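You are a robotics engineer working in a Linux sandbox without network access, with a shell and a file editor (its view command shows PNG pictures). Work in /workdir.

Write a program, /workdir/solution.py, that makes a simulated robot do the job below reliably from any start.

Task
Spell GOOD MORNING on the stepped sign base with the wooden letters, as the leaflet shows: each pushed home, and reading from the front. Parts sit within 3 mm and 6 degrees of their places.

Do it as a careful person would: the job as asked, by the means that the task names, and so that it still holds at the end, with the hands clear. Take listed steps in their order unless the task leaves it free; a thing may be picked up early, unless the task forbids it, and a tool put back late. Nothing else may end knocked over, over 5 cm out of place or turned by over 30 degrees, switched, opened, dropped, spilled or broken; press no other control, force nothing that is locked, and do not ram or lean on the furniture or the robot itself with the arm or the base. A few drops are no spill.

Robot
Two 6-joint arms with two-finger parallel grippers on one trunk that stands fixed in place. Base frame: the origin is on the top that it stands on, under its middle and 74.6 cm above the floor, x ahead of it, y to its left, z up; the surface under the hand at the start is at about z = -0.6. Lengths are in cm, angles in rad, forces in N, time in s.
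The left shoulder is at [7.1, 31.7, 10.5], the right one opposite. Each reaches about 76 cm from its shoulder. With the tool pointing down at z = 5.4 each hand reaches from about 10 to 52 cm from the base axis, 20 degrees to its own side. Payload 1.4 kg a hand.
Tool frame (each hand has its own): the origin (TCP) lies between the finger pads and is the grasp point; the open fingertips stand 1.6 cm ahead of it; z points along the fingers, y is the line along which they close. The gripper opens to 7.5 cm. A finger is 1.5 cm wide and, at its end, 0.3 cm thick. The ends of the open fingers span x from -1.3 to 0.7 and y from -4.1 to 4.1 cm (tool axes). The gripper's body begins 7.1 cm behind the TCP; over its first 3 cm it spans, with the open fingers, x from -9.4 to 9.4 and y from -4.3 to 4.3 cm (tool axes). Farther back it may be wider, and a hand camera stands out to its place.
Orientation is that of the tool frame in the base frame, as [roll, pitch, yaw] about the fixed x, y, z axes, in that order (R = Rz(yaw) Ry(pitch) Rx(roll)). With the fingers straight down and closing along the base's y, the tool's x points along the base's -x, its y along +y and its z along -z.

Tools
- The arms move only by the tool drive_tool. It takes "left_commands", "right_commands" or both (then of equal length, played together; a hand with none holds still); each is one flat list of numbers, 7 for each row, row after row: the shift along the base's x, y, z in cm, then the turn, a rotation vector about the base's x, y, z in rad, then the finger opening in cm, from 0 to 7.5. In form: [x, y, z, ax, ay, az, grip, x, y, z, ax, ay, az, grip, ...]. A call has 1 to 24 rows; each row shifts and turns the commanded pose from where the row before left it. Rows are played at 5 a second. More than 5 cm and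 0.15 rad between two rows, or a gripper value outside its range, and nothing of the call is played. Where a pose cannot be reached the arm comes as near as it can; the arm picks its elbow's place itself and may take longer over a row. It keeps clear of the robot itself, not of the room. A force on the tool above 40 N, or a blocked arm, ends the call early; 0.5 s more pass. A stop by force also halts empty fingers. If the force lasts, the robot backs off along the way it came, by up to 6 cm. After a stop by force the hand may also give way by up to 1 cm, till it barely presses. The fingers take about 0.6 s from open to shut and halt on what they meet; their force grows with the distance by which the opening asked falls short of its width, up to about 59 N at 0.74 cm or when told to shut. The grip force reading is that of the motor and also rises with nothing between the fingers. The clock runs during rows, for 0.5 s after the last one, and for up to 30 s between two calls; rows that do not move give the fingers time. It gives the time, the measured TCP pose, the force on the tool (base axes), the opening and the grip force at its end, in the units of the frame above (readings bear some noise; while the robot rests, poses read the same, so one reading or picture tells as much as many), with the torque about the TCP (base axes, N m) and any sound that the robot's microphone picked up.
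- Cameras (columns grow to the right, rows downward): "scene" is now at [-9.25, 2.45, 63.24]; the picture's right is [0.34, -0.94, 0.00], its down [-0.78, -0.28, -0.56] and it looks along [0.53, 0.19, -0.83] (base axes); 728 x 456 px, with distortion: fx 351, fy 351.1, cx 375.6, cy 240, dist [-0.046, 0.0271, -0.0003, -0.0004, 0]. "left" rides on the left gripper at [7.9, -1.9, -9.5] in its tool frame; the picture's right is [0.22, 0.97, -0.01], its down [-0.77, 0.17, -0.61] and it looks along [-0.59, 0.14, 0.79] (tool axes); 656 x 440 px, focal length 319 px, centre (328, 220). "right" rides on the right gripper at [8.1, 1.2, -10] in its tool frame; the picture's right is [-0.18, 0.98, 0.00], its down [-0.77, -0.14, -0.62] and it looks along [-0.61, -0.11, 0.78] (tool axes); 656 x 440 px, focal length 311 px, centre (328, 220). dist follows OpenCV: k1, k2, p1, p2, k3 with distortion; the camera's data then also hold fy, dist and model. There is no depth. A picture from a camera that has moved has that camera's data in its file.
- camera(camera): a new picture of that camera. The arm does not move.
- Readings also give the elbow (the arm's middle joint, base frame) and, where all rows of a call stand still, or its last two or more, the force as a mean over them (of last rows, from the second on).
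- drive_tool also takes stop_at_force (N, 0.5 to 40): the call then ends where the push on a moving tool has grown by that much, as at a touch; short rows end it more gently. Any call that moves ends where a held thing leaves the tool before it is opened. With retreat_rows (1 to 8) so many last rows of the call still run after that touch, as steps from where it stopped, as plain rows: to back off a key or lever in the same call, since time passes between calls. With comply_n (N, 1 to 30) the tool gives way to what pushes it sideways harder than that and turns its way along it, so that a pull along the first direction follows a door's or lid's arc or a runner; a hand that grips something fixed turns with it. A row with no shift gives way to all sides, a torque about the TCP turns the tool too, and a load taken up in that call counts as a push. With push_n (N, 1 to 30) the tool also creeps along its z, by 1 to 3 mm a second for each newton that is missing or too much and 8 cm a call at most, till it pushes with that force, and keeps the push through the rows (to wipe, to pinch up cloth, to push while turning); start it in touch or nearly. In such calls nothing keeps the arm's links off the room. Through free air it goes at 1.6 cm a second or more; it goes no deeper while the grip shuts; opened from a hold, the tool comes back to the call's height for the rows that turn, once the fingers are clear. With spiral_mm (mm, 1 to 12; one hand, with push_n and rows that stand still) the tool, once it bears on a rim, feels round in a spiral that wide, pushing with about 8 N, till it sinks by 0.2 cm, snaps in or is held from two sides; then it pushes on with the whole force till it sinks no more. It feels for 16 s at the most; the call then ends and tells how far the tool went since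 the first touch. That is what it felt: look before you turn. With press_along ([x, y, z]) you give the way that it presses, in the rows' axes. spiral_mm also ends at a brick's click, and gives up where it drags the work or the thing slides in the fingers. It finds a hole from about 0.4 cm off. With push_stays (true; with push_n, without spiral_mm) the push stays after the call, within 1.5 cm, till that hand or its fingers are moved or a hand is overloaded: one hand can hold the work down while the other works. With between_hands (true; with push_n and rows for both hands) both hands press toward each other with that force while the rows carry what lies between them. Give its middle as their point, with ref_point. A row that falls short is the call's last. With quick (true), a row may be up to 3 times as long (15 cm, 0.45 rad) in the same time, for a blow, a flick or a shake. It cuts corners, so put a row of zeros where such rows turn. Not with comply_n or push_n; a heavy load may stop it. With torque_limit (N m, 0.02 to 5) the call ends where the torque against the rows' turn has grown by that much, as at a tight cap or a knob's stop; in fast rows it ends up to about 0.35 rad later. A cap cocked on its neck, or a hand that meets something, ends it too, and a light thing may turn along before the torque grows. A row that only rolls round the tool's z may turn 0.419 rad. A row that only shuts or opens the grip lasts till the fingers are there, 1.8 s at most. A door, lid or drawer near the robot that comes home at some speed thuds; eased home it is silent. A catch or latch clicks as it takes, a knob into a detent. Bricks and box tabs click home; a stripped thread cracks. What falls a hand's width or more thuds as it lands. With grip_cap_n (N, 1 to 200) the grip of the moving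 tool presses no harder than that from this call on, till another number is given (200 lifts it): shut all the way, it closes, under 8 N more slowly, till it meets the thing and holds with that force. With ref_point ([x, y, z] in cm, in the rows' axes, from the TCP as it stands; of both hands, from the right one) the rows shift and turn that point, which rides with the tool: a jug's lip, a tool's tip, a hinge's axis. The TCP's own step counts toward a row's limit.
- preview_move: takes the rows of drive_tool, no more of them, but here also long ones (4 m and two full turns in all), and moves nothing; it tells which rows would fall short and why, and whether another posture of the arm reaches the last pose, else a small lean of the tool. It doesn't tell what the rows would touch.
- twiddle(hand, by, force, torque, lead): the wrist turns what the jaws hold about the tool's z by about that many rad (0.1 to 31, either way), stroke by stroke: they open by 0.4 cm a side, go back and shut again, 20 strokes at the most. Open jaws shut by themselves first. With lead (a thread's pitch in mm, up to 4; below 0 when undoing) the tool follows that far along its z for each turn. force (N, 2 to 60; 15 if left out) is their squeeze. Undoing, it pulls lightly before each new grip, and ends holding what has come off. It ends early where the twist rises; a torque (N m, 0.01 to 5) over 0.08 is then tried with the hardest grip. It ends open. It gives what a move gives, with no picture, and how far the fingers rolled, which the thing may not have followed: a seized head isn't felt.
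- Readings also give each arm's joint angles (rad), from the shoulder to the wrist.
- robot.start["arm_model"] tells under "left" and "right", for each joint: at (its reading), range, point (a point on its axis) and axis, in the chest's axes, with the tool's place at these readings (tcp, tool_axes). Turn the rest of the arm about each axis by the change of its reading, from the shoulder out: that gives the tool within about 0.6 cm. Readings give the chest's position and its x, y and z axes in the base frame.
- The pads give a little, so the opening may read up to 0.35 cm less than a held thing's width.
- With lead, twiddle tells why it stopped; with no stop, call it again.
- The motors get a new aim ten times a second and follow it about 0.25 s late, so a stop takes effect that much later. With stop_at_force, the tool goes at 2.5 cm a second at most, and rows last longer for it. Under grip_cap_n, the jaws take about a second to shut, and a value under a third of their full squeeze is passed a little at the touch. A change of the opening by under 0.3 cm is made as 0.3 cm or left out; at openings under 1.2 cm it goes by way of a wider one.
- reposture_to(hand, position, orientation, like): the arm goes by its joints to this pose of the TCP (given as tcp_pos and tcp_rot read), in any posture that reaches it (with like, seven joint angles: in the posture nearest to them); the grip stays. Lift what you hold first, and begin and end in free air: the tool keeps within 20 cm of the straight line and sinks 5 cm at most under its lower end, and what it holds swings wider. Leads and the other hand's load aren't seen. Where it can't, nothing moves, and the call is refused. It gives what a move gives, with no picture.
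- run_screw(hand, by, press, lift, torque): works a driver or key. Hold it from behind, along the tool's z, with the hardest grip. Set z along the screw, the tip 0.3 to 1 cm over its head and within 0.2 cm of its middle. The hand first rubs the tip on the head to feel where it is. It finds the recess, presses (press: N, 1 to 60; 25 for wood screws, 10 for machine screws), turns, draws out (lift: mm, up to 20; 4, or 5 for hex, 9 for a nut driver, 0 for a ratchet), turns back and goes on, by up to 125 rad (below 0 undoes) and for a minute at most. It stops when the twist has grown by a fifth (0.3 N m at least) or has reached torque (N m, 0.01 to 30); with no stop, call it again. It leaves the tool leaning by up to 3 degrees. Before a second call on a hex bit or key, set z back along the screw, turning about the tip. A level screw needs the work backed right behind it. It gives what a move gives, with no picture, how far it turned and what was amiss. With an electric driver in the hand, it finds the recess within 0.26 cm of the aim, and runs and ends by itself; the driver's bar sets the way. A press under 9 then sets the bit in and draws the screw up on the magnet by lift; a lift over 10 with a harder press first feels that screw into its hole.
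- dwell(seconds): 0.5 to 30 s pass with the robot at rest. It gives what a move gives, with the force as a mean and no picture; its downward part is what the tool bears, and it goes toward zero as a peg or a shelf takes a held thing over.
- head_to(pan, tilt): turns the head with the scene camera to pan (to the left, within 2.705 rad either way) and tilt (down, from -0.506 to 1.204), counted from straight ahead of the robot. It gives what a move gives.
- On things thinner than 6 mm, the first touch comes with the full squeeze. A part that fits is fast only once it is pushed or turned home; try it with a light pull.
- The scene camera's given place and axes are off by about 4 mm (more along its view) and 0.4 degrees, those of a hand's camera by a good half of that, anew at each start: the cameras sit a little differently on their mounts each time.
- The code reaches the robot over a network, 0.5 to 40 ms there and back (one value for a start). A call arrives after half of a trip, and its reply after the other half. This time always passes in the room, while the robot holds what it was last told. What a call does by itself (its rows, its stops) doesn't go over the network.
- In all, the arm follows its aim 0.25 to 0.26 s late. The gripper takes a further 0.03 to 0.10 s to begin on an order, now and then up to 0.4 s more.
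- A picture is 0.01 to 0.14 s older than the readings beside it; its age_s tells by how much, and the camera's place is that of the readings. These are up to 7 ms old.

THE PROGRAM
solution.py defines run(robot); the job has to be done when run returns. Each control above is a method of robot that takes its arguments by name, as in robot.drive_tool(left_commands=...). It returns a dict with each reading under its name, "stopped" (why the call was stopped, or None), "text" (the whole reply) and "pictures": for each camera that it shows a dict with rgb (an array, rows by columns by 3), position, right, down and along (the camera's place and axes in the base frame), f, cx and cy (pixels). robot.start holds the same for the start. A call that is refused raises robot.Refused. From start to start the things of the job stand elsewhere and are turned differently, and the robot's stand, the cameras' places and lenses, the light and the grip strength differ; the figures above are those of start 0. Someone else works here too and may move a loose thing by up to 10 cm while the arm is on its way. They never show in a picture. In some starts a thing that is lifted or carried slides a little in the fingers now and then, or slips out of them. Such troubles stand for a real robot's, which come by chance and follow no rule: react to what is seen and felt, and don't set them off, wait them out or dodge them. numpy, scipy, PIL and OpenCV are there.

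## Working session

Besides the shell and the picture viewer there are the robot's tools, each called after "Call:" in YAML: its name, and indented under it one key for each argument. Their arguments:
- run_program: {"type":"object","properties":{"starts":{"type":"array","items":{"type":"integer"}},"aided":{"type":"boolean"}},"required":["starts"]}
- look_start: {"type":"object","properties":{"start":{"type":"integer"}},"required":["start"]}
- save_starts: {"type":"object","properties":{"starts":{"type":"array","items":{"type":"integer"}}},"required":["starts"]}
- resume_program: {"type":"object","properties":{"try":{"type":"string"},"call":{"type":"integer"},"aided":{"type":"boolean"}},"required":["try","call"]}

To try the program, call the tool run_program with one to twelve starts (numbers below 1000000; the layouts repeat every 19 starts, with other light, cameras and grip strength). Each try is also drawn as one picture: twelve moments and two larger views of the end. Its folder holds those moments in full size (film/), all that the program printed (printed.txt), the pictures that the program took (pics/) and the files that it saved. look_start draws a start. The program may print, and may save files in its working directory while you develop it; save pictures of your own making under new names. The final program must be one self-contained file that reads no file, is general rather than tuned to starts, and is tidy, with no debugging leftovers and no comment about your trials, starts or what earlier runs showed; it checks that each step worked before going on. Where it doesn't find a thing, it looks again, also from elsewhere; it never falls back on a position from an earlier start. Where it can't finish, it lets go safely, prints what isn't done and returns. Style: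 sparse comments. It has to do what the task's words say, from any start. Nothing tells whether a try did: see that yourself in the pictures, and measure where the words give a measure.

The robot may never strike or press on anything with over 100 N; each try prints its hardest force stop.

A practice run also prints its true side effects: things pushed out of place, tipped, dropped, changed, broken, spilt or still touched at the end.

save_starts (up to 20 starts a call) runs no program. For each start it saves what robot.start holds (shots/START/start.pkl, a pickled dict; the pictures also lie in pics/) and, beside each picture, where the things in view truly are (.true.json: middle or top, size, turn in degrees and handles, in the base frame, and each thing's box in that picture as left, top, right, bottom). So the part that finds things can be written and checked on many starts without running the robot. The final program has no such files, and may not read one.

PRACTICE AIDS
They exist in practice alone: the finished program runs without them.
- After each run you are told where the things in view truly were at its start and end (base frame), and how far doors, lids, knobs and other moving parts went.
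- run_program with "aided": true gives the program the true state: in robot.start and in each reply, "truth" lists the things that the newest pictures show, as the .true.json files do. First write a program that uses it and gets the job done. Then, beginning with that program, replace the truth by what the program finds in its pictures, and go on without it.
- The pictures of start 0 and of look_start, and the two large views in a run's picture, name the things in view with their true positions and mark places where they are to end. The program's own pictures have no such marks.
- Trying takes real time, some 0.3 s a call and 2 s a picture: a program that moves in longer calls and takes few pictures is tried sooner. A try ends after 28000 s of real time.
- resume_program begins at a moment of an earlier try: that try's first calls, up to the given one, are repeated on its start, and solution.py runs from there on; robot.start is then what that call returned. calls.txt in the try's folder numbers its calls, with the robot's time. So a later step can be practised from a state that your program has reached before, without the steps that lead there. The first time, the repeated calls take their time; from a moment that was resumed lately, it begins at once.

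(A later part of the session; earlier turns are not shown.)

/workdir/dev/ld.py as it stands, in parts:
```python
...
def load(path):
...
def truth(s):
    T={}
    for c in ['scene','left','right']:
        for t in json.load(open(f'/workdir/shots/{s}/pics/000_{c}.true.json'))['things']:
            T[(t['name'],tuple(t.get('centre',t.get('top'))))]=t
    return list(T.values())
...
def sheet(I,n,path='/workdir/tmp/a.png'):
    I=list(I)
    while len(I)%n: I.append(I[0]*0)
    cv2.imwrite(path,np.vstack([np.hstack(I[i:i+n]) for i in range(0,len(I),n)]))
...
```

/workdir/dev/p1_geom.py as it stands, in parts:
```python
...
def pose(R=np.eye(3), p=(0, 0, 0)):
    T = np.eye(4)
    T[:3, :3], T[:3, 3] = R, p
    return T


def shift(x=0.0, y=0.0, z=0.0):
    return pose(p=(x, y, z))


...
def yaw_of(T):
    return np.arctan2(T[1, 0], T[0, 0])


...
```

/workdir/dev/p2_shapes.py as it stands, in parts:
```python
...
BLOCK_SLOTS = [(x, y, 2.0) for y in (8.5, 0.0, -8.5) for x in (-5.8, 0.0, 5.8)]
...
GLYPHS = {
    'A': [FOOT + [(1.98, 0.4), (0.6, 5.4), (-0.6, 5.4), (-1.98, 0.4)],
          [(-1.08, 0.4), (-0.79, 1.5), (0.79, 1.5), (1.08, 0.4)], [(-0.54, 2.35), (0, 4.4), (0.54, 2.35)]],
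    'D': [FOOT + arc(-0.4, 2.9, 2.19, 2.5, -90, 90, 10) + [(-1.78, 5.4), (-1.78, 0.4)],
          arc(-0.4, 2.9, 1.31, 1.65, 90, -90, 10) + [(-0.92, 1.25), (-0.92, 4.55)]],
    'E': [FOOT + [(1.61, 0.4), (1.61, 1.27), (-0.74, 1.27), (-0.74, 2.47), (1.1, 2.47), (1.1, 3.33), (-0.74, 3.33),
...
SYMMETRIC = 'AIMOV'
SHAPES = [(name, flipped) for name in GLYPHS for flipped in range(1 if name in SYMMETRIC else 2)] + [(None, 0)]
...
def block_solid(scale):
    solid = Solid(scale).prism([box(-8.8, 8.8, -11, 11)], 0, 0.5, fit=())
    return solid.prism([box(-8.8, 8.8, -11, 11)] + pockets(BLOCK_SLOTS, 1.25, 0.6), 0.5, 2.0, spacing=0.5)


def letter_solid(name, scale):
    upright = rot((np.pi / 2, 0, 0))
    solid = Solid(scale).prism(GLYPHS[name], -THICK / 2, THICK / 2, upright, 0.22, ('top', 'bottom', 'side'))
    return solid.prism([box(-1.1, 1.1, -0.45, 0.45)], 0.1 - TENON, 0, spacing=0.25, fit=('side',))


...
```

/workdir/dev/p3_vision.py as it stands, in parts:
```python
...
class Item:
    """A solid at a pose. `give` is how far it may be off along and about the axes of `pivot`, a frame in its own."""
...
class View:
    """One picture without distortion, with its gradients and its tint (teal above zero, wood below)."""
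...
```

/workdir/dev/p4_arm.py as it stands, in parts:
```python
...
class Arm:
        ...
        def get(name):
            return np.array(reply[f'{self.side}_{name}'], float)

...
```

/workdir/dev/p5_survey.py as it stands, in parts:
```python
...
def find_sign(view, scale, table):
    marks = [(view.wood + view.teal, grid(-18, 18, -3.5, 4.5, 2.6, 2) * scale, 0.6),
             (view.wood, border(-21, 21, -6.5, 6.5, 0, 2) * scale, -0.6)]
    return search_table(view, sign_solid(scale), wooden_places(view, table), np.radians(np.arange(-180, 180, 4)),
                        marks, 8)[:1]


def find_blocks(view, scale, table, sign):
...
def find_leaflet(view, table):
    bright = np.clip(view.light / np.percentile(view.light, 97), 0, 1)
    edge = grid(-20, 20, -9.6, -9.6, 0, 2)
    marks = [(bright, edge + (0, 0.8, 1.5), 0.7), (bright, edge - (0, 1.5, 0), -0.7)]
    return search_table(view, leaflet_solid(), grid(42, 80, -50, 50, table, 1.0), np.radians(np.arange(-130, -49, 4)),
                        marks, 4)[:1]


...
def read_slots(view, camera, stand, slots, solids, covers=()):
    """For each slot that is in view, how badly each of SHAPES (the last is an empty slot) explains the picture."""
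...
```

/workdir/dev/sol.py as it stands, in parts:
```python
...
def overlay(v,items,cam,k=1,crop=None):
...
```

```bash
cd /workdir && cat dev/p5_survey.py dev/sol.py dev/ld.py dev/hooks.py dev/base0.py; tail -40 solution.py
```

```text
# ---------------------------------------------------------------- finding the things

def grid(x0, x1, y0, y1, z, pitch):
    return np.array([(x, y, z) for x in np.arange(x0, x1 + 0.01, pitch) for y in np.arange(y0, y1 + 0.01, pitch)])


def border(x0, x1, y0, y1, z, pitch):
    corners = np.c_[box(x0, x1, y0, y1), np.full(4, z)]
    return np.vstack([np.linspace(a, b, int(np.linalg.norm(b - a) / pitch), endpoint=False)
                      for a, b in zip(corners, np.roll(corners, 1, 0))])


def search_table(view, solid, places, yaws, marks, count):
    """The likeliest poses of a solid that stands on the table, each fitted to the picture.

    `marks` lists (image, points of the solid, weight): what the picture should show at those points.
    """
    maps = np.array(view.edge_maps(5))
    edges = solid.edges[np.abs(solid.edges[:, 5]) < 0.95]
    edges = edges[::len(edges) // 90 + 1]
    to_camera, found = inv(view.camera), []
    origins = apply(to_camera, places)[:, None].astype(np.float32)
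    for yaw in yaws if len(places) else ():
        R = (to_camera[:3, :3] @ rot((0, 0, yaw))).T
        uv = view.project(origins + edges[:, :3] @ R)
        along = view.project(origins + (edges[:, :3] + edges[:, 3:6]) @ R) - uv
        bins = np.rint(np.arctan2(along[..., 1], along[..., 0]) * 8 / np.pi + 4).astype(int) % 8
        at = (np.clip(uv + 1, 0, view.size - 1) / 2).astype(int)
        score = (maps[bins, at[..., 1], at[..., 0]] * view.inside(uv)).mean(1)
        for image, points, weight in marks:
            uv = view.project(origins + points @ R)
            score += weight * np.where(view.inside(uv), view.sample(image, uv), 0.5).mean(1)
        found += [(score[i], yaw, places[i]) for i in np.argsort(-score)[:40]]
    chosen = []
    for score, yaw, place in sorted(found, key=lambda f: -f[0]):
        if len(chosen) < count and sum(np.linalg.norm(place - other) < 9 for _, _, other in chosen) < 4:
            chosen.append((score, yaw, place))
    fits = []
    for score, yaw, place in chosen:
        item = Item(solid, pose(rot((0, 0, yaw)), place), (3, 3, 3, 0.004, 0.004, 0.1))
        view.refine([item], view.camera, np.zeros((6, 6)), (6, 5, 4, 3, 2, 2, 1.5, 1.5))
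        fits.append((score + 2 * item.match, item))
    return [item for _, item in sorted(fits, key=lambda fit: -fit[0])]


def wooden_places(view, table):
    places = grid(8, 68, -85, 85, table, 1.0)
    uv = view.project(apply(inv(view.camera), places + (0, 0, 2.5)))
    return places[view.inside(uv) & (view.sample(cv2.blur(view.wood + view.teal, (45, 45)), uv) > 0.2)]


def find_sign(view, scale, table):
    marks = [(view.wood + view.teal, grid(-18, 18, -3.5, 4.5, 2.6, 2) * scale, 0.6),
             (view.wood, border(-21, 21, -6.5, 6.5, 0, 2) * scale, -0.6)]
    return search_table(view, sign_solid(scale), wooden_places(view, table), np.radians(np.arange(-180, 180, 4)),
                        marks, 8)[:1]


def find_blocks(view, scale, table, sign):
    places = wooden_places(view, table)
    places = places[(np.abs(apply(inv(sign), places)[:, :2]) > (25, 11)).any(1)]
    marks = [(view.wood + view.teal, grid(-8, 8, -10, 10, 2, 2) * scale, 1.2),
             (view.wood, border(-11, 11, -13, 13, 1, 2) * scale, -1.2)]
    blocks = []
    for item in search_table(view, block_solid(scale), places, np.radians(np.arange(-180, 0, 5)), marks, 12):
        if all(apart(item.T, other.T)[0] > 14 for other in blocks):
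            blocks.append(item)
    return blocks[:2]


def find_leaflet(view, table):
    bright = np.clip(view.light / np.percentile(view.light, 97), 0, 1)
    edge = grid(-20, 20, -9.6, -9.6, 0, 2)
    marks = [(bright, edge + (0, 0.8, 1.5), 0.7), (bright, edge - (0, 1.5, 0), -0.7)]
    return search_table(view, leaflet_solid(), grid(42, 80, -50, 50, table, 1.0), np.radians(np.arange(-130, -49, 4)),
                        marks, 4)[:1]


def silhouette(view, solid, T, corner, size, fine=3):
    image = np.zeros((size[1] * fine, size[0] * fine), np.uint8)
    eye = inv(T)[:3, 3]
    for rings, normal in solid.faces:
        if normal @ (rings[0][0] - eye) < 0 and rings[0][:, 2].max() > 0:
            outlines = [((view.project(apply(T, r)) - corner + 0.5) * fine - 0.5) * 16 for r in rings]
            cv2.fillPoly(image, [o.astype(np.int32) for o in outlines], 255, shift=4)
    return cv2.resize(image, tuple(map(int, size)), interpolation=cv2.INTER_AREA).astype(np.float32) / 255


def read_slots(view, camera, stand, slots, solids, covers=()):
    """For each slot that is in view, how badly each of SHAPES (the last is an empty slot) explains the picture."""
    corners = np.array(list(itertools.product((-2.4, 2.4), (-0.9, 0.9), (0, HEIGHT))))
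    hidden = view.draw(covers, camera)[1] >= 0
    drawn, costs = {}, {}
    for number, slot in enumerate(slots):
        T = inv(camera) @ slot
        uv = view.project(apply(T, corners))
        lo, hi = uv.min(0).astype(int), uv.max(0).astype(int) + 2
        window = np.s_[lo[1]:hi[1], lo[0]:hi[0]]
        if view.inside(uv, 1).all() and hidden[window].mean() < 0.15:
            masks = [[silhouette(view, solids[name], T @ turn(z=yaw + np.pi * flipped), lo, hi - lo)
                      for yaw in (0, -0.09, 0.09)] for name, flipped in SHAPES[:-1]]
            drawn[number] = window, np.array(masks + [np.zeros_like(masks[0])])
    best = {}
    for number in list(drawn) * 3:
        window, masks = drawn[number]
        others = np.zeros_like(view.teal)
        for other in set(best) - {number}:
            others[drawn[other][0]] += drawn[other][1][best[other]]
        wrong = ((np.minimum(masks + others[window], 1) - view.teal[window]) ** 2 * ~hidden[window]).sum((2, 3))
        best[number] = np.unravel_index(wrong.argmin(), wrong.shape)
        costs[number] = wrong.min(1) / masks[:-1].sum((2, 3)).mean()

    def letter(number, shape):
        name, flipped = SHAPES[shape]
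        return Item(solids[name], slots[number] @ turn(z=np.pi * flipped), (0.08, 0.08, 0.03, 0, 0, 0.06))

    for number, cost in costs.items():
        if best[number][0] != EMPTY:
            nearby = [letter(n, shape) for n, (shape, _) in best.items()
                      if shape != EMPTY and 0 < apart(slots[n], slots[number])[0] < 11]
            misfit = np.full(len(SHAPES), 0.7)
            for shape in np.argsort(cost[:-1])[:4]:
                item = letter(number, shape)
                view.refine([item, stand, *nearby, *covers], camera, np.zeros((6, 6)), (3, 2, 1.5))
                misfit[shape] = 1 - item.match
            cost += 0.3 * misfit
    return costs


import glob,os
os.environ.setdefault('OPENBLAS_NUM_THREADS','1')
for _f in sorted(glob.glob('/workdir/dev/p[0-9]_*.py')): exec(compile(open(_f).read(),_f,'exec'))
from ld import *
import time
def overlay(v,items,cam,k=1,crop=None):
    im=cv2.resize((255*(v.rgb[:,:,::-1]/255.)**.8).astype(np.uint8),None,fx=k,fy=k,interpolation=cv2.INTER_CUBIC)
    for it,e in zip(items,v.visible_edges(items,cam)):
        if not len(e): continue
        _,uv,n=v.edge_pixels(it.in_camera(cam),e);er,cl=v.nearest_edges(uv,n,2)
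        for u,a,c in zip(uv,er,cl): cv2.circle(im,tuple(np.rint(((u+.5)*k-.5)*16).astype(int).tolist()),14,(0,255,0) if c>0 and abs(a)<.8 else (255,0,255),-1,cv2.LINE_AA,4)
    if crop: x,y,w,h=[int(a*k) for a in crop]; im=im[y:y+h,x:x+w]
    return im
import pickle
def load(path):
    L=pickle.load(open(path,'rb'));P=[];last=None
    for l in L:
        if l['kind'] in('move','start'): last=l['o']
        if l['kind']=='pic':
            p=dict(l['o']['pictures'][l['cam']]);p['cam']=l['cam'];p['tag']=l['tag'];p['read']=last;p['truth']=l['o'].get('truth');P.append(p)
            if 'rgb' not in p:
                import os,glob
                if len(P)==1: F=[f for f in sorted(glob.glob(os.path.dirname(path)+'/pics/*.png'),key=lambda f:int(os.path.basename(f).split('_')[0])) if not os.path.basename(f).startswith('000')]
                if len(P)>len(F): P.pop();continue
                p['file']=F[len(P)-1];p['rgb']=cv2.imread(p['file'])[:,:,::-1]
    return P
import json
def shot(s): return pickle.load(open(f'/workdir/shots/{s}/start.pkl','rb'))
def truth(s):
    T={}
    for c in ['scene','left','right']:
        for t in json.load(open(f'/workdir/shots/{s}/pics/000_{c}.true.json'))['things']:
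            T[(t['name'],tuple(t.get('centre',t.get('top'))))]=t
    return list(T.values())
import numpy as np, cv2
def sheet(I,n,path='/workdir/tmp/a.png'):
    I=list(I)
    while len(I)%n: I.append(I[0]*0)
    cv2.imwrite(path,np.vstack([np.hstack(I[i:i+n]) for i in range(0,len(I),n)]))
def zoom(rgb,x0,y0,w,h,k,g=.7): return cv2.resize((255*(rgb[y0:y0+h,x0:x0+w,::-1]/255.)**g).astype(np.uint8),None,fx=k,fy=k,interpolation=cv2.INTER_CUBIC)

# ---- dev hooks
import pickle as _pk, time as _tm
class _Rec:
    def __init__(s,r):
        s._r=r;s.start=r.start;s.Refused=r.Refused;s.LOG=[dict(kind='start',o=r.start)];s.n=0
    def __getattr__(s,name):
        f=getattr(s._r,name)
        def g(**kw):
            o=f(**kw);s.n+=1
            if name=='camera':
                o2=dict(o);o2['pictures']={c:{k:v for k,v in p.items() if k!='rgb'} for c,p in o['pictures'].items()}
                s.LOG.append(dict(kind='pic',cam=kw['camera'],tag=s.n,o=o2))
            else: s.LOG.append(dict(kind='move',name=name,kw=kw,n=s.n,o={k:v for k,v in o.items() if k!='pictures'}))
            return o
        return g
_run=run
def run(robot):
    global REC
    REC=_Rec(robot)
    try: _run(REC)
    finally: _pk.dump(REC.LOG,open('log.pkl','wb'))
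import numpy as np, cv2, pickle, time
from scipy.spatial.transform import Rotation as Rot

def pose(R=None, p=(0,0,0)):
    T=np.eye(4)
    if R is not None: T[:3,:3]=R
    T[:3,3]=p
    return T
def rot(v): return cv2.Rodrigues(np.asarray(v,float))[0]
def rvec(R): return Rot.from_matrix(R).as_rotvec()
def inv(T):
    return pose(T[:3,:3].T,-T[:3,:3].T@T[:3,3])
J=[0,1,3,4,5,6]
class Kin:
    def __init__(s,start,side):
        m=start['arm_model'][side]
        c=np.array(start['chest position'])
        s.at=np.array(m['at'])[J]; s.lim=np.array(m['range'])[J]
        s.pt=np.array(m['point'])[J]+c; s.ax=np.array(m['axis'])[J]
        s.ax/=np.linalg.norm(s.ax,axis=1)[:,None]
        s.T0=pose(Rot.from_matrix(np.array(m['tool_axes']).T).as_matrix(),np.array(m['tcp'])+c)
    def fk(s,q,jac=False):
        T=np.eye(4); A=[];P=[]
        for i in range(6):
            A.append(T[:3,:3]@s.ax[i]); P.append(T[:3,:3]@s.pt[i]+T[:3,3])
            R=rot(s.ax[i]*(q[i]-s.at[i])); T=T@pose(R,s.pt[i]-R@s.pt[i])
        T=T@s.T0
        if not jac: return T
        A=np.array(A);P=np.array(P)
        return T,np.vstack([np.cross(A,T[:3,3]-P).T,A.T])
    def ik(s,T,q):
        q=np.array(q,float)
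        for _ in range(100):
            F,Jm=s.fk(q,True)
            e=np.r_[T[:3,3]-F[:3,3],20*rvec(T[:3,:3]@F[:3,:3].T)]
            if np.linalg.norm(e)<1e-3: break
            Jm[3:]*=20
            d=np.linalg.solve(Jm.T@Jm+0.5*np.eye(6),Jm.T@e)
            q=np.clip(q+d*min(1,0.3/np.abs(d).max()),s.lim[:,0],s.lim[:,1])
        return q,np.linalg.norm(e)
def tool_R(yaw,tilt=0,lean=0):
    return rot([0,0,yaw])@np.diag([-1.,1,-1])@rot([0,tilt,0])@rot([lean,0,0])
LOG=[]
class Arm:
    def __init__(s,robot,side):
        s.r=robot;s.side=side;s.k=Kin(robot.start,side);s.take(robot.start);s.cmd=s.T.copy();s.grip=7.5
    def take(s,o):
        s.o=o
        s.T=pose(Rot.from_euler('xyz',o[s.side+'_tcp_rot']).as_matrix(),o[s.side+'_tcp_pos'])
        s.q=np.array(o[s.side+'_joint angles'])[J]
    def play(s,Ts,**kw):
        for i in range(0,len(Ts),24):
            rows=[]
            for T in Ts[i:i+24]:
                rows+=list(T[:3,3]-s.cmd[:3,3])+list(rvec(T[:3,:3]@s.cmd[:3,:3].T))+[s.grip]; s.cmd=T.copy()
            o=s.r.drive_tool(**{s.side+'_commands':[float(v) for v in rows]},**kw)
            s.take(o)
            LOG.append(dict(kind='move',side=s.side,cmd=s.cmd.copy(),o={k:v for k,v in o.items() if k!='pictures'}))
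            if o['stopped']: print('STOP',o['stopped']); break
        return o
    def goq(s,q):
        q0,_=s.k.ik(s.cmd,s.q)
        n=1
        while True:
            Ts=[s.k.fk(q0+(q-q0)*(i/n)) for i in range(n+1)]
            if all(np.linalg.norm(a[:3,3]-b[:3,3])<4 and np.linalg.norm(rvec(a[:3,:3]@b[:3,:3].T))<0.13 for a,b in zip(Ts,Ts[1:])): break
            n+=1
        return s.play(Ts[1:])
    def go(s,T):
        q,e=s.k.ik(T,s.q)
        if e>0.1: print('ik err',e,q)
        return s.goq(q)
    def line(s,T,step=3,**kw):
        d=T[:3,3]-s.cmd[:3,3]; w=rvec(T[:3,:3]@s.cmd[:3,:3].T)
        n=int(max(np.linalg.norm(d)/step,np.linalg.norm(w)/0.12))+1
        return s.play([pose(rot(w*i/n)@s.cmd[:3,:3],s.cmd[:3,3]+d*i/n) for i in range(1,n+1)],**kw)
    def rep(s,tag=''):
        qc,_=s.k.ik(s.cmd,s.q)
        F=s.k.fk(s.q)
        print(tag,s.side,'t',s.o['time'],'pos',s.T[:3,3],'err',np.round(s.T[:3,3]-s.cmd[:3,3],2),'rot',np.round(np.degrees(rvec(s.T[:3,:3]@s.cmd[:3,:3].T)),1),'dq',np.round((s.q-qc)*1000),'fk',np.round(F[:3,3]-s.T[:3,3],2),'F',s.o[s.side+'_wrist_force'])
def snap(robot,cam,tag=''):
    o=robot.camera(camera=cam)
    LOG.append(dict(kind='pic',cam=cam,tag=tag,o=o))
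    return o
def dump(): pickle.dump(LOG,open('log.pkl','wb'))
def campose(p): return pose(Rot.from_matrix(np.array([p['right'],p['down'],p['along']]).T).as_matrix(),p['position'])
        """Finds the camera's true seat from where it sees the open fingers."""
        view, fits = self.view(), []
        for x, y in itertools.product((0, -0.3, 0.3), repeat=2):
            fingers = Item(finger_edges(self.opening), np.eye(4))
            mount = view.refine([fingers], self.mount @ shift(x, y), np.diag([0.2, 0.2, 0.3, 0.002, 0.002, 0.002]),
                                (10, 8, 6, 4, 3, 2, 2), self.mount)
            fits.append((fingers.match, mount))
        match, mount = max(fits, key=lambda fit: fit[0])
        if match > 0.5:
            self.mount = mount
        return match > 0.5


def run(robot):
    A=[Arm(robot,s) for s in('left','right')]
    for a in A:
        a.follow([np.r_[a.q[0],FOLDED[1:]],np.r_[-1.5,FOLDED[1:]],PARKED]);m=a.mount;print(a.calibrate(),a.read[:3,3])
    robot.camera(camera='scene')

# ---- dev hooks
import pickle as _pk, time as _tm
class _Rec:
    def __init__(s,r):
        s._r=r;s.start=r.start;s.Refused=r.Refused;s.LOG=[dict(kind='start',o=r.start)];s.n=0
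    def __getattr__(s,name):
        f=getattr(s._r,name)
        def g(**kw):
            o=f(**kw);s.n+=1
            if name=='camera':
                o2=dict(o);o2['pictures']={c:{k:v for k,v in p.items() if k!='rgb'} for c,p in o['pictures'].items()}
                s.LOG.append(dict(kind='pic',cam=kw['camera'],tag=s.n,o=o2))
            else: s.LOG.append(dict(kind='move',name=name,kw=kw,n=s.n,o={k:v for k,v in o.items() if k!='pictures'}))
            return o
        return g
_run=run
def run(robot):
    global REC
    REC=_Rec(robot)
    try: _run(REC)
    finally: _pk.dump(REC.LOG,open('log.pkl','wb'))
```

View /workdir/start0/pics/000_scene.png

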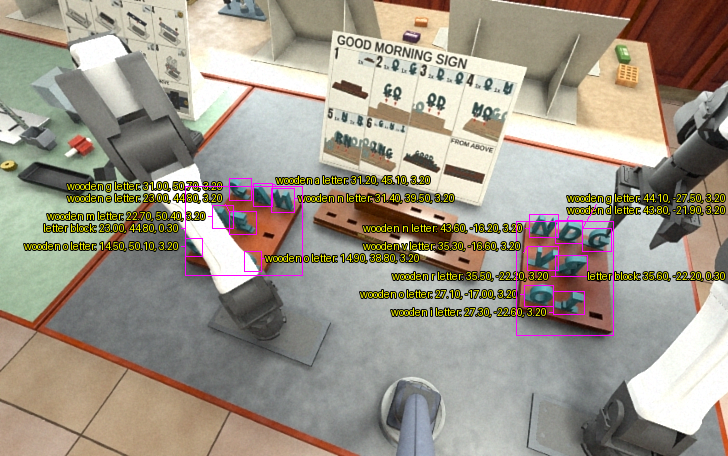

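```bash
cd /workdir/dev && cat > t5.py <<'E'
from sol import *
import sys
np.set_printoptions(precision=2,suppress=True,linewidth=160)
print([ (t['name'],t.get('centre',t.get('top')),t.get('size'),t.get('turn')) for t in truth(28)][:30]); print(truth(28)[0])
E
python t5.py; ls /workdir/runs/006_start28 /workdir/runs/006_start28/pics
```

```text
[('wooden n letter', [35.8, 19.0, 3.8], [4.3, 1.4, 6.6], None), ('wooden o letter', [19.3, 18.2, 3.8], [4.3, 1.4, 6.6], None), ('wooden r letter', [34.0, -59.0, 3.8], [4.3, 1.4, 6.6], None), ('wooden g letter', [17.8, -52.4, 3.8], [4.3, 1.4, 6.6], None), ('wooden i letter', [19.8, 6.9, 3.8], [4.3, 1.4, 6.6], None), ('wooden o letter', [27.5, 18.6, 3.8], [4.3, 1.4, 6.6], None), ('wooden d letter', [25.8, -58.5, 3.8], [4.3, 1.4, 6.6], None), ('wooden o letter', [17.5, -58.0, 3.8], [4.3, 1.4, 6.6], None), ('wooden n letter', [33.7, -64.6, 3.8], [4.3, 1.4, 6.6], None), ('wooden g letter', [36.4, 7.7, 3.8], [4.3, 1.4, 6.6], None), ('stepped sign base', [34.2, -23.6, 3.4], [38.0, 9.7, 6.8], None), ('leaflet', [55.3, -31.2, 13.2], [42.0, 19.3, 26.5], None), ('wooden a letter', [36.1, 13.3, 3.8], [4.3, 1.4, 6.6], None), ('wooden e letter', [27.8, 12.9, 3.8], [4.3, 1.4, 6.6], None), ('letter block', [27.8, 12.9, 0.9], [17.1, 21.4, 1.9], None), ('wooden v letter', [26.1, -52.9, 3.8], [4.3, 1.4, 6.6], None)]
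{'name': 'wooden n letter', 'centre': [35.8, 19.0, 3.8], 'size': [4.3, 1.4, 6.6], 'yaw': -94.0, 'tilt': 0, 'foot_top_z': [0.5, 7.1]}
/workdir/runs/006_start28:
calls.txt
film
film.png
log.pkl
pics
printed.txt
solution.py

/workdir/runs/006_start28/pics:
000_left.json
000_left.png
000_right.json
000_right.png
000_scene.json
000_scene.png
004_left.json
004_left.png
008_right.json
008_right.png
009_scene.json
009_scene.png
```

```bash
cd /workdir/dev && cat > t5.py <<'E'
from sol import *
import sys
np.set_printoptions(precision=2,suppress=True,linewidth=160)
I=[]
for s in range(28,38):
    P=load(f'/workdir/runs/006_start{s}/log.pkl'); v=View(P[-1]); T=truth(s)
    t0=time.time()
    sg=find_sign(v,.96,-.55); t1=time.time(); bl=find_blocks(v,.96,-.55,sg[0].T); t2=time.time(); lf=find_leaflet(v,-.55); t3=time.time()
    print(s,'times %.1f %.1f %.1f'%(t1-t0,t2-t1,t3-t2))
    for name,its in (('stepped sign base',sg),('letter block',bl),('leaflet',lf)):
        for it in its:
            c=[t for t in T if t['name']==name]
            if c:
                t=min(c,key=lambda t:np.linalg.norm(np.array(t['centre'][:2])-it.T[:2,3]))
                print('  ',name[:8],it.T[:3,3],'%.0f'%np.degrees(yaw_of(it.T)),'m %.2f n %d'%(it.match,it.seen),'err',it.T[:2,3]-t['centre'][:2],'%.1f'%(np.degrees(yaw_of(it.T))-t['yaw']),t['size'],t['foot_top_z'][0])
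            else: print('  ',name[:8],it.T[:3,3],'%.0f'%np.degrees(yaw_of(it.T)),'m %.2f'%it.match)
    I.append(overlay(v,sg+bl+lf,v.camera))
sheet(I[:6],2);sheet(I[6:],2,'/workdir/tmp/b.png')
E
python t5.py
```

```text
28 times 4.7 1.6 0.8
   stepped  [ 32.86 -22.55   0.58] -89 m 0.95 n 510 err [-1.34  1.05] 0.2 [38.0, 9.7, 6.8] -0.1
   letter b [ 24.92 -57.14   0.07] -93 m 0.63 n 394 err [ -2.88 -70.04] -6.3 [17.1, 21.4, 1.9] -0.1
   letter b [26.98 13.6   0.71] -87 m 0.60 n 392 err [-0.82  0.7 ] -0.2 [17.1, 21.4, 1.9] -0.1
   leaflet [ 54.88 -30.46   0.01] -102 m 0.87 n 128 err [-0.42  0.74] -0.1 [42.0, 19.3, 26.5] -0.1
29 times 5.4 1.6 0.8
   stepped  [34.41 24.7   1.15] -85 m 0.93 n 511 err [-1.29 -0.7 ] -0.3 [38.6, 9.9, 6.9] -0.7
   letter b [20.91 -9.58  1.2 ] -71 m 0.68 n 394 err [-0.49  0.32] 0.4 [17.4, 21.8, 2.0] -0.7
   letter b [27.32 58.68  1.11] -83 m 0.57 n 394 err [ 5.92 68.58] -12.4 [17.4, 21.8, 2.0] -0.7
   leaflet [59.08 23.53 -0.29] -86 m 0.95 n 76 err [0.58 0.03] -0.0 [42.0, 19.3, 26.5] -0.7
30 times 5.4 1.6 0.8
   stepped  [39.21  5.32 -1.86] -110 m 0.91 n 511 err [0.91 0.62] -0.0 [36.3, 9.3, 6.5] -0.1
   letter b [33.95 39.32 -1.62] -100 m 0.56 n 394 err [1.05 1.52] -0.5 [16.4, 20.5, 1.9] -0.1
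   letter b [ 48.34 -29.12  -0.79] -99 m 0.57 n 394 err [0.34 0.38] -0.7 [16.4, 20.5, 1.9] -0.1
   leaflet [64.4  11.93  0.45] -88 m 0.88 n 83 err [-0.2   0.33] -1.0 [42.0, 19.3, 26.5] -0.1
31 times 6.0 1.8 0.8
   stepped  [33.63  2.84 -0.17] -89 m 0.94
   letter b [ 39.46 -32.23  -0.28] -129 m 0.63 n 392 err [-0.54  0.17] -0.4 [17.2, 21.5, 2.0] -1.0
   letter b [41.23 38.92 -0.06] -98 m 0.57 n 394 err [ 0.33 -0.98] -0.8 [17.2, 21.5, 2.0] -1.0
   leaflet [60.29  4.53 -0.65] -87 m 0.90
32 times 5.2 1.5 0.8
   stepped  [ 34.88 -19.79   0.77] -89 m 0.95
   letter b [ 38.23 -53.25   0.45] -98 m 0.61 n 394 err [-0.37  1.05] 0.3 [17.3, 21.6, 2.0] -0.5
   letter b [28.89 15.21  0.9 ] -110 m 0.61 n 394 err [-0.51 -0.29] 0.0 [17.3, 21.6, 2.0] -0.5
   leaflet [59.94 -9.81 -0.12] -99 m 0.90
33 times 5.6 1.8 0.8
   stepped  [35.48 -7.73  1.08] -97 m 0.90
   letter b [ 36.02 -47.81   1.28] -93 m 0.59 n 394 err [-0.38  0.59] 0.1 [17.1, 21.4, 1.9] -0.1
   letter b [27.93 21.53  1.15] -72 m 0.58 n 392 err [-0.07 -0.47] 0.1 [17.1, 21.4, 1.9] -0.1
   leaflet [57.2   0.36  0.7 ] -84 m 0.92
34 times 4.8 1.5 0.8
   stepped  [33.79 21.51  0.12] -108 m 0.91 n 511 err [-1.91 -0.69] -0.0 [38.5, 9.9, 6.9] -0.4
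   letter b [ 20.82 -12.42   0.83] -97 m 0.63 n 392 err [-1.58  0.38] -0.1 [17.4, 21.7, 2.0] -0.4
   letter b [25.78 53.41  0.12] -110 m 0.58 n 392 err [-1.22 -1.59] 0.2 [17.4, 21.7, 2.0] -0.4
   leaflet [58.4  16.98 -1.12] -93 m 0.88 n 140 err [-0.5  -0.42] -0.3 [42.0, 19.3, 26.5] -0.4
35 times 6.3 2.0 0.8
   stepped  [33.2  15.65  2.  ] -91 m 0.88
   letter b [ 32.15 -18.67   1.75] -96 m 0.57 n 394 err [-1.35  0.43] -0.0 [17.4, 21.8, 2.0] -0.1
   letter b [35.13 51.73  1.82] -77 m 0.57 n 394 err [-1.67 -1.47] -0.3 [17.4, 21.8, 2.0] -0.1
   leaflet [52.1  14.96  0.64] -93 m 0.79
36 times 6.4 1.7 0.8
   stepped  [32.43 15.06 -0.37] -95 m 0.92
   letter b [ 26.29 -14.65   0.28] -95 m 0.63 n 392 err [-0.51  0.35] 0.1 [17.2, 21.5, 2.0] -1.0
   letter b [38.83 46.81 -0.26] -90 m 0.60 n 394 err [-0.37 -0.89] 0.5 [17.2, 21.5, 2.0] -1.0
   leaflet [60.97 13.12 -1.  ] -86 m 0.96
37 times 3.3 1.0 0.8
   stepped  [37.61 16.59 -2.9 ] -98 m 0.92 n 511 err [0.71 0.39] 0.6 [36.1, 9.3, 6.5] -0.7
   letter b [ 30.96 -17.63  -2.71] -61 m 0.67 n 394 err [ 0.96 -1.03] 0.4 [16.3, 20.4, 1.9] -0.7
   letter b [29.46 54.71 -3.21] -108 m 0.57 n 394 err [0.46 1.81] 1.1 [16.3, 20.4, 1.9] -0.7
   leaflet [60.85 15.    0.31] -90 m 0.55 n 140 err [-1.05 -0.  ] 0.8 [42.0, 19.3, 26.5] -0.7
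```

View /workdir/tmp/a.png

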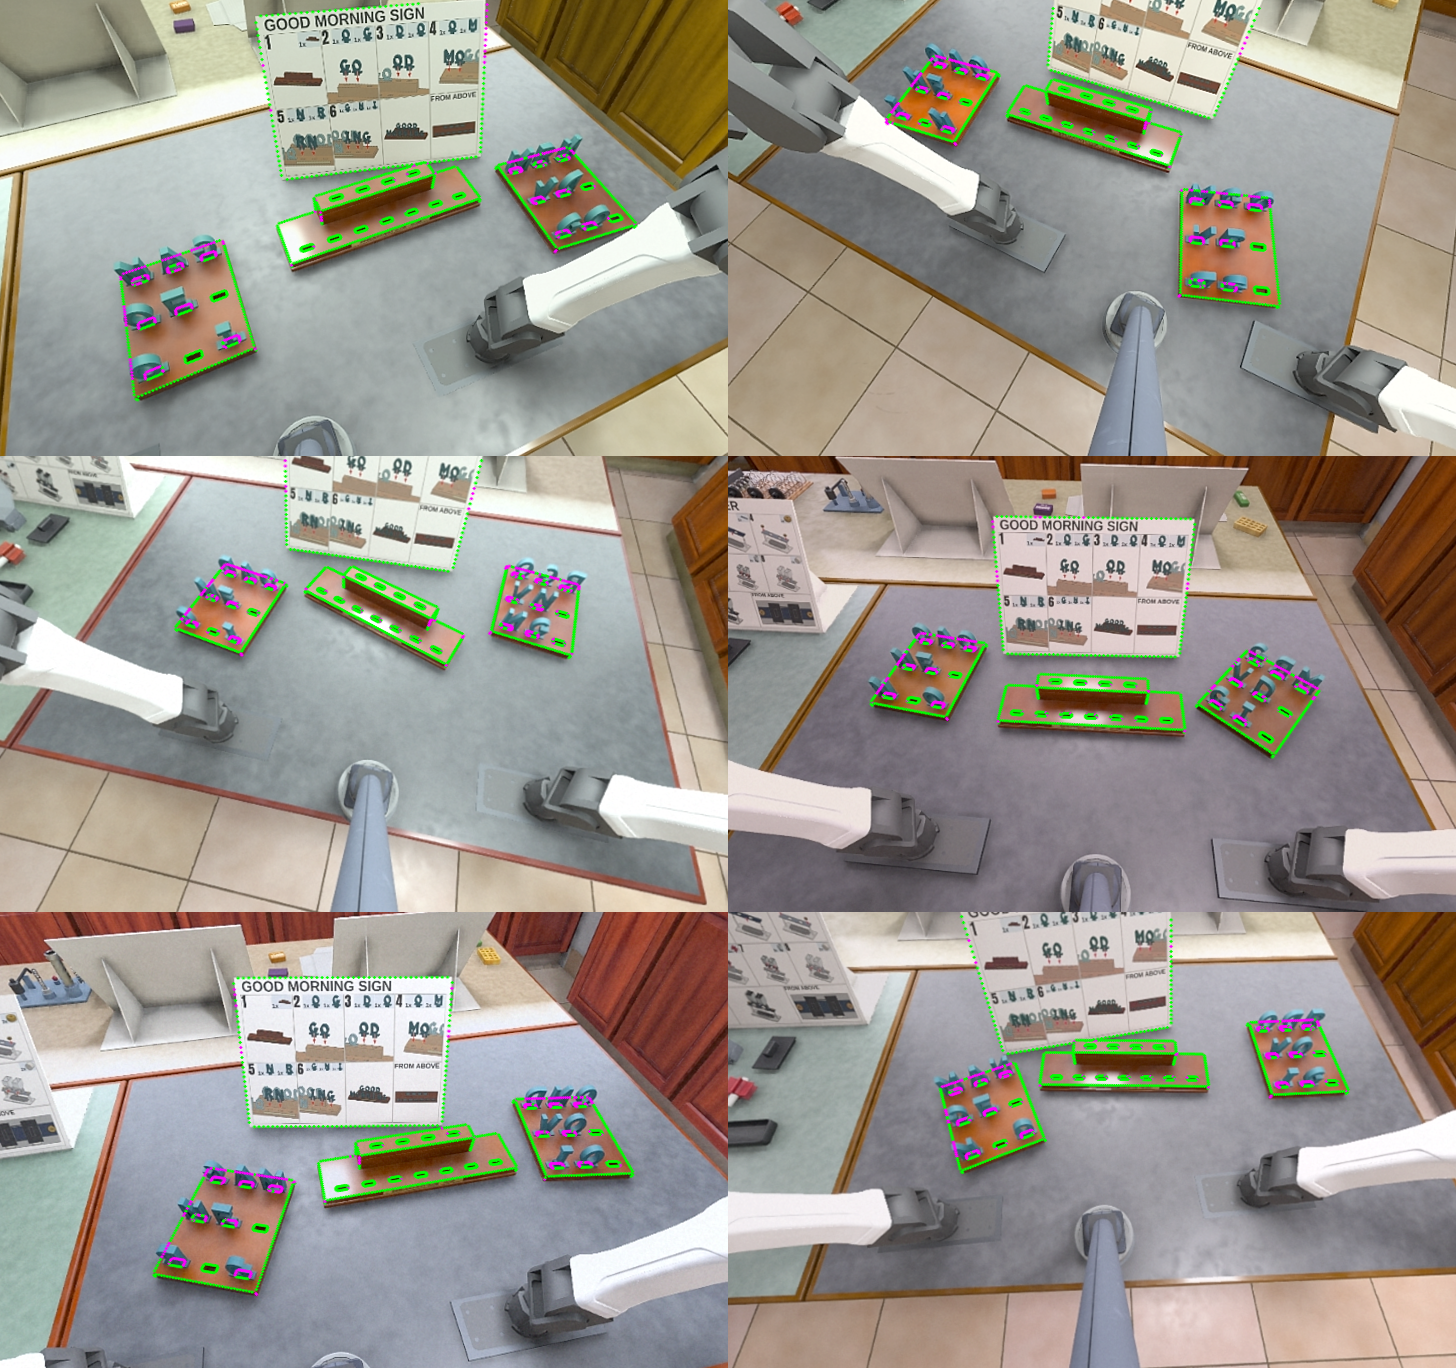

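```bash
cd /workdir/dev && cat > t5.py <<'E'
from sol import *
import sys
np.set_printoptions(precision=2,suppress=True,linewidth=160)
I=[]
for s in range(28,38):
    P=load(f'/workdir/runs/006_start{s}/log.pkl'); v=View(P[-1]); T=truth(s)+truth(s-19)
    sg=find_sign(v,.96,-.55); bl=find_blocks(v,.96,-.55,sg[0].T); lf=find_leaflet(v,-.55)
    cz=v.camera[2,3]; zf=(2*sg[0].T[2,3]+bl[0].T[2,3]+bl[1].T[2,3])/4
    st=[t for t in T if t['name']=='letter block'][0]['size'][1]/22
    s1=.96*(cz+.55)/(cz-zf); s2=.96*(cz-lf[0].T[2,3]+.3)/(cz-zf)
    print(s,'true %.3f  %.3f %.3f'%(st,s1-st,s2-st))
    sc=s1; solids={n:letter_solid(n,sc) for n in GLYPHS}
    for b in bl:
        t0=time.time()
        B=pose(b.T[:3,:3],v.camera[:3,3]+(b.T[:3,3]-v.camera[:3,3])*sc/.96)
        slots=[B@shift(*np.array(p)*sc) for p in BLOCK_SLOTS]
        c=read_slots(v,v.camera,Item(block_solid(sc),B),slots,solids)
        out='';tr='';mg=[]
        for i in range(9):
            L=[t for t in T if 'wooden' in t['name'] and np.linalg.norm(np.array(t['centre'][:2])-slots[i][:2,3])<2.5]
            if L:
                n=L[0]['name'][7].upper(); fl=np.cos(np.radians(L[0]['yaw'])-yaw_of(B))<0
                tr+=n.lower() if fl and n not in SYMMETRIC else n
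            else: tr+='.'
            if i not in c: out+='?';continue
            n,f=SHAPES[c[i].argmin()]; out+='.' if n is None else n.lower() if f else n
            o=np.sort(c[i]); mg.append(o[1]-o[0])
        print('   ',out,tr,np.array(mg),'%.1fs'%(time.time()-t0))
E
python t5.py
```

```text
28 true 0.973  0.003 -0.001
    MRnVE.GO. .RnVd.GO. [0.15 0.08 0.04 0.19 0.01 0.74 0.03 0.03 0.75] 0.6s
    NAgOE.O.I NAgOE.O.I [0.13 0.27 0.04 0.05 0.11 0.73 0.05 0.76 0.21] 0.6s
29 true 0.991  -0.004 -0.004
    MGOVR.OG. MGOVR.dG. [0.07 0.03 0.03 0.23 0.03 0.75 0.03 0.03 0.78] 0.7s
    OAOVE.I.n OAONE.I.N [0.05 0.09 0.03 0.   0.01 0.71 0.22 0.73 0.  ] 0.6s
30 true 0.932  0.013 0.003
    dAOME.O.I dAOME...I [0.05 0.14 0.02 0.02 0.01 0.73 0.03 0.74 0.15] 0.7s
    ggr.N.nG. Ogr.N.nG. [0.   0.13 0.05 0.09 0.11 0.69 0.01 0.03 0.7 ] 0.6s
31 true 0.977  -0.012 -0.006
    GrMVD.GI. GrMVD.GI. [0.1  0.09 0.21 0.27 0.11 0.68 0.07 0.31 0.7 ] 0.7s
    OAONE.N.O OAONE.N.O [0.04 0.17 0.04 0.04 0.07 0.73 0.04 0.73 0.02] 0.7s
32 true 0.982  -0.003 -0.005
    dnOVO.IO. dnOVO.IO. [0.1  0.06 0.07 0.21 0.03 0.71 0.25 0.03 0.71] 0.8s
    gAMNE.r.G gAMNE.r.G [0.03 0.18 0.11 0.05 0.09 0.76 0.08 0.77 0.06] 0.7s
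33 true 0.973  0.014 -0.001
    OdRVO.IG. OdRVO.IG. [0.05 0.1  0.08 0.16 0.01 0.71 0.21 0.04 0.72] 0.8s
    MAngE.N.O MAngE.N.O [0.18 0.21 0.16 0.03 0.06 0.7  0.06 0.73 0.04] 0.7s
34 true 0.986  -0.013 -0.000
    nMrVg.OO. nMrVg.OO. [0.08 0.15 0.06 0.18 0.06 0.74 0.05 0.04 0.78] 0.7s
    GANrI.r.A .ANdE.O.I [0.02 0.02 0.01 0.01 0.   0.75 0.02 0.47 0.  ] 0.6s
35 true 0.991  0.007 -0.007
    NMOVR.OO. NMOVR.OO. [0.15 0.13 0.07 0.24 0.06 0.72 0.04 0.02 0.74] 0.7s
    NAGgE.I.D NAGgE.I.D [0.06 0.1  0.07 0.01 0.04 0.68 0.24 0.71 0.07] 0.7s
36 true 0.977  -0.012 -0.000
    GrgVd.NM. GrgVd.NM. [0.   0.09 0.05 0.22 0.09 0.74 0.12 0.11 0.75] 0.7s
    IAONE.O.O IAONE.O.O [0.28 0.11 0.06 0.06 0.09 0.72 0.05 0.71 0.02] 0.7s
37 true 0.927  -0.002 -0.010
    gOnVG.OO. gOnVG.OO. [0.08 0.01 0.04 0.18 0.04 0.76 0.01 0.01 0.76] 0.7s
    NArII.D.n ..rIE.D.n [0.03 0.04 0.03 0.08 0.01 0.77 0.04 0.52 0.01] 0.6s
```

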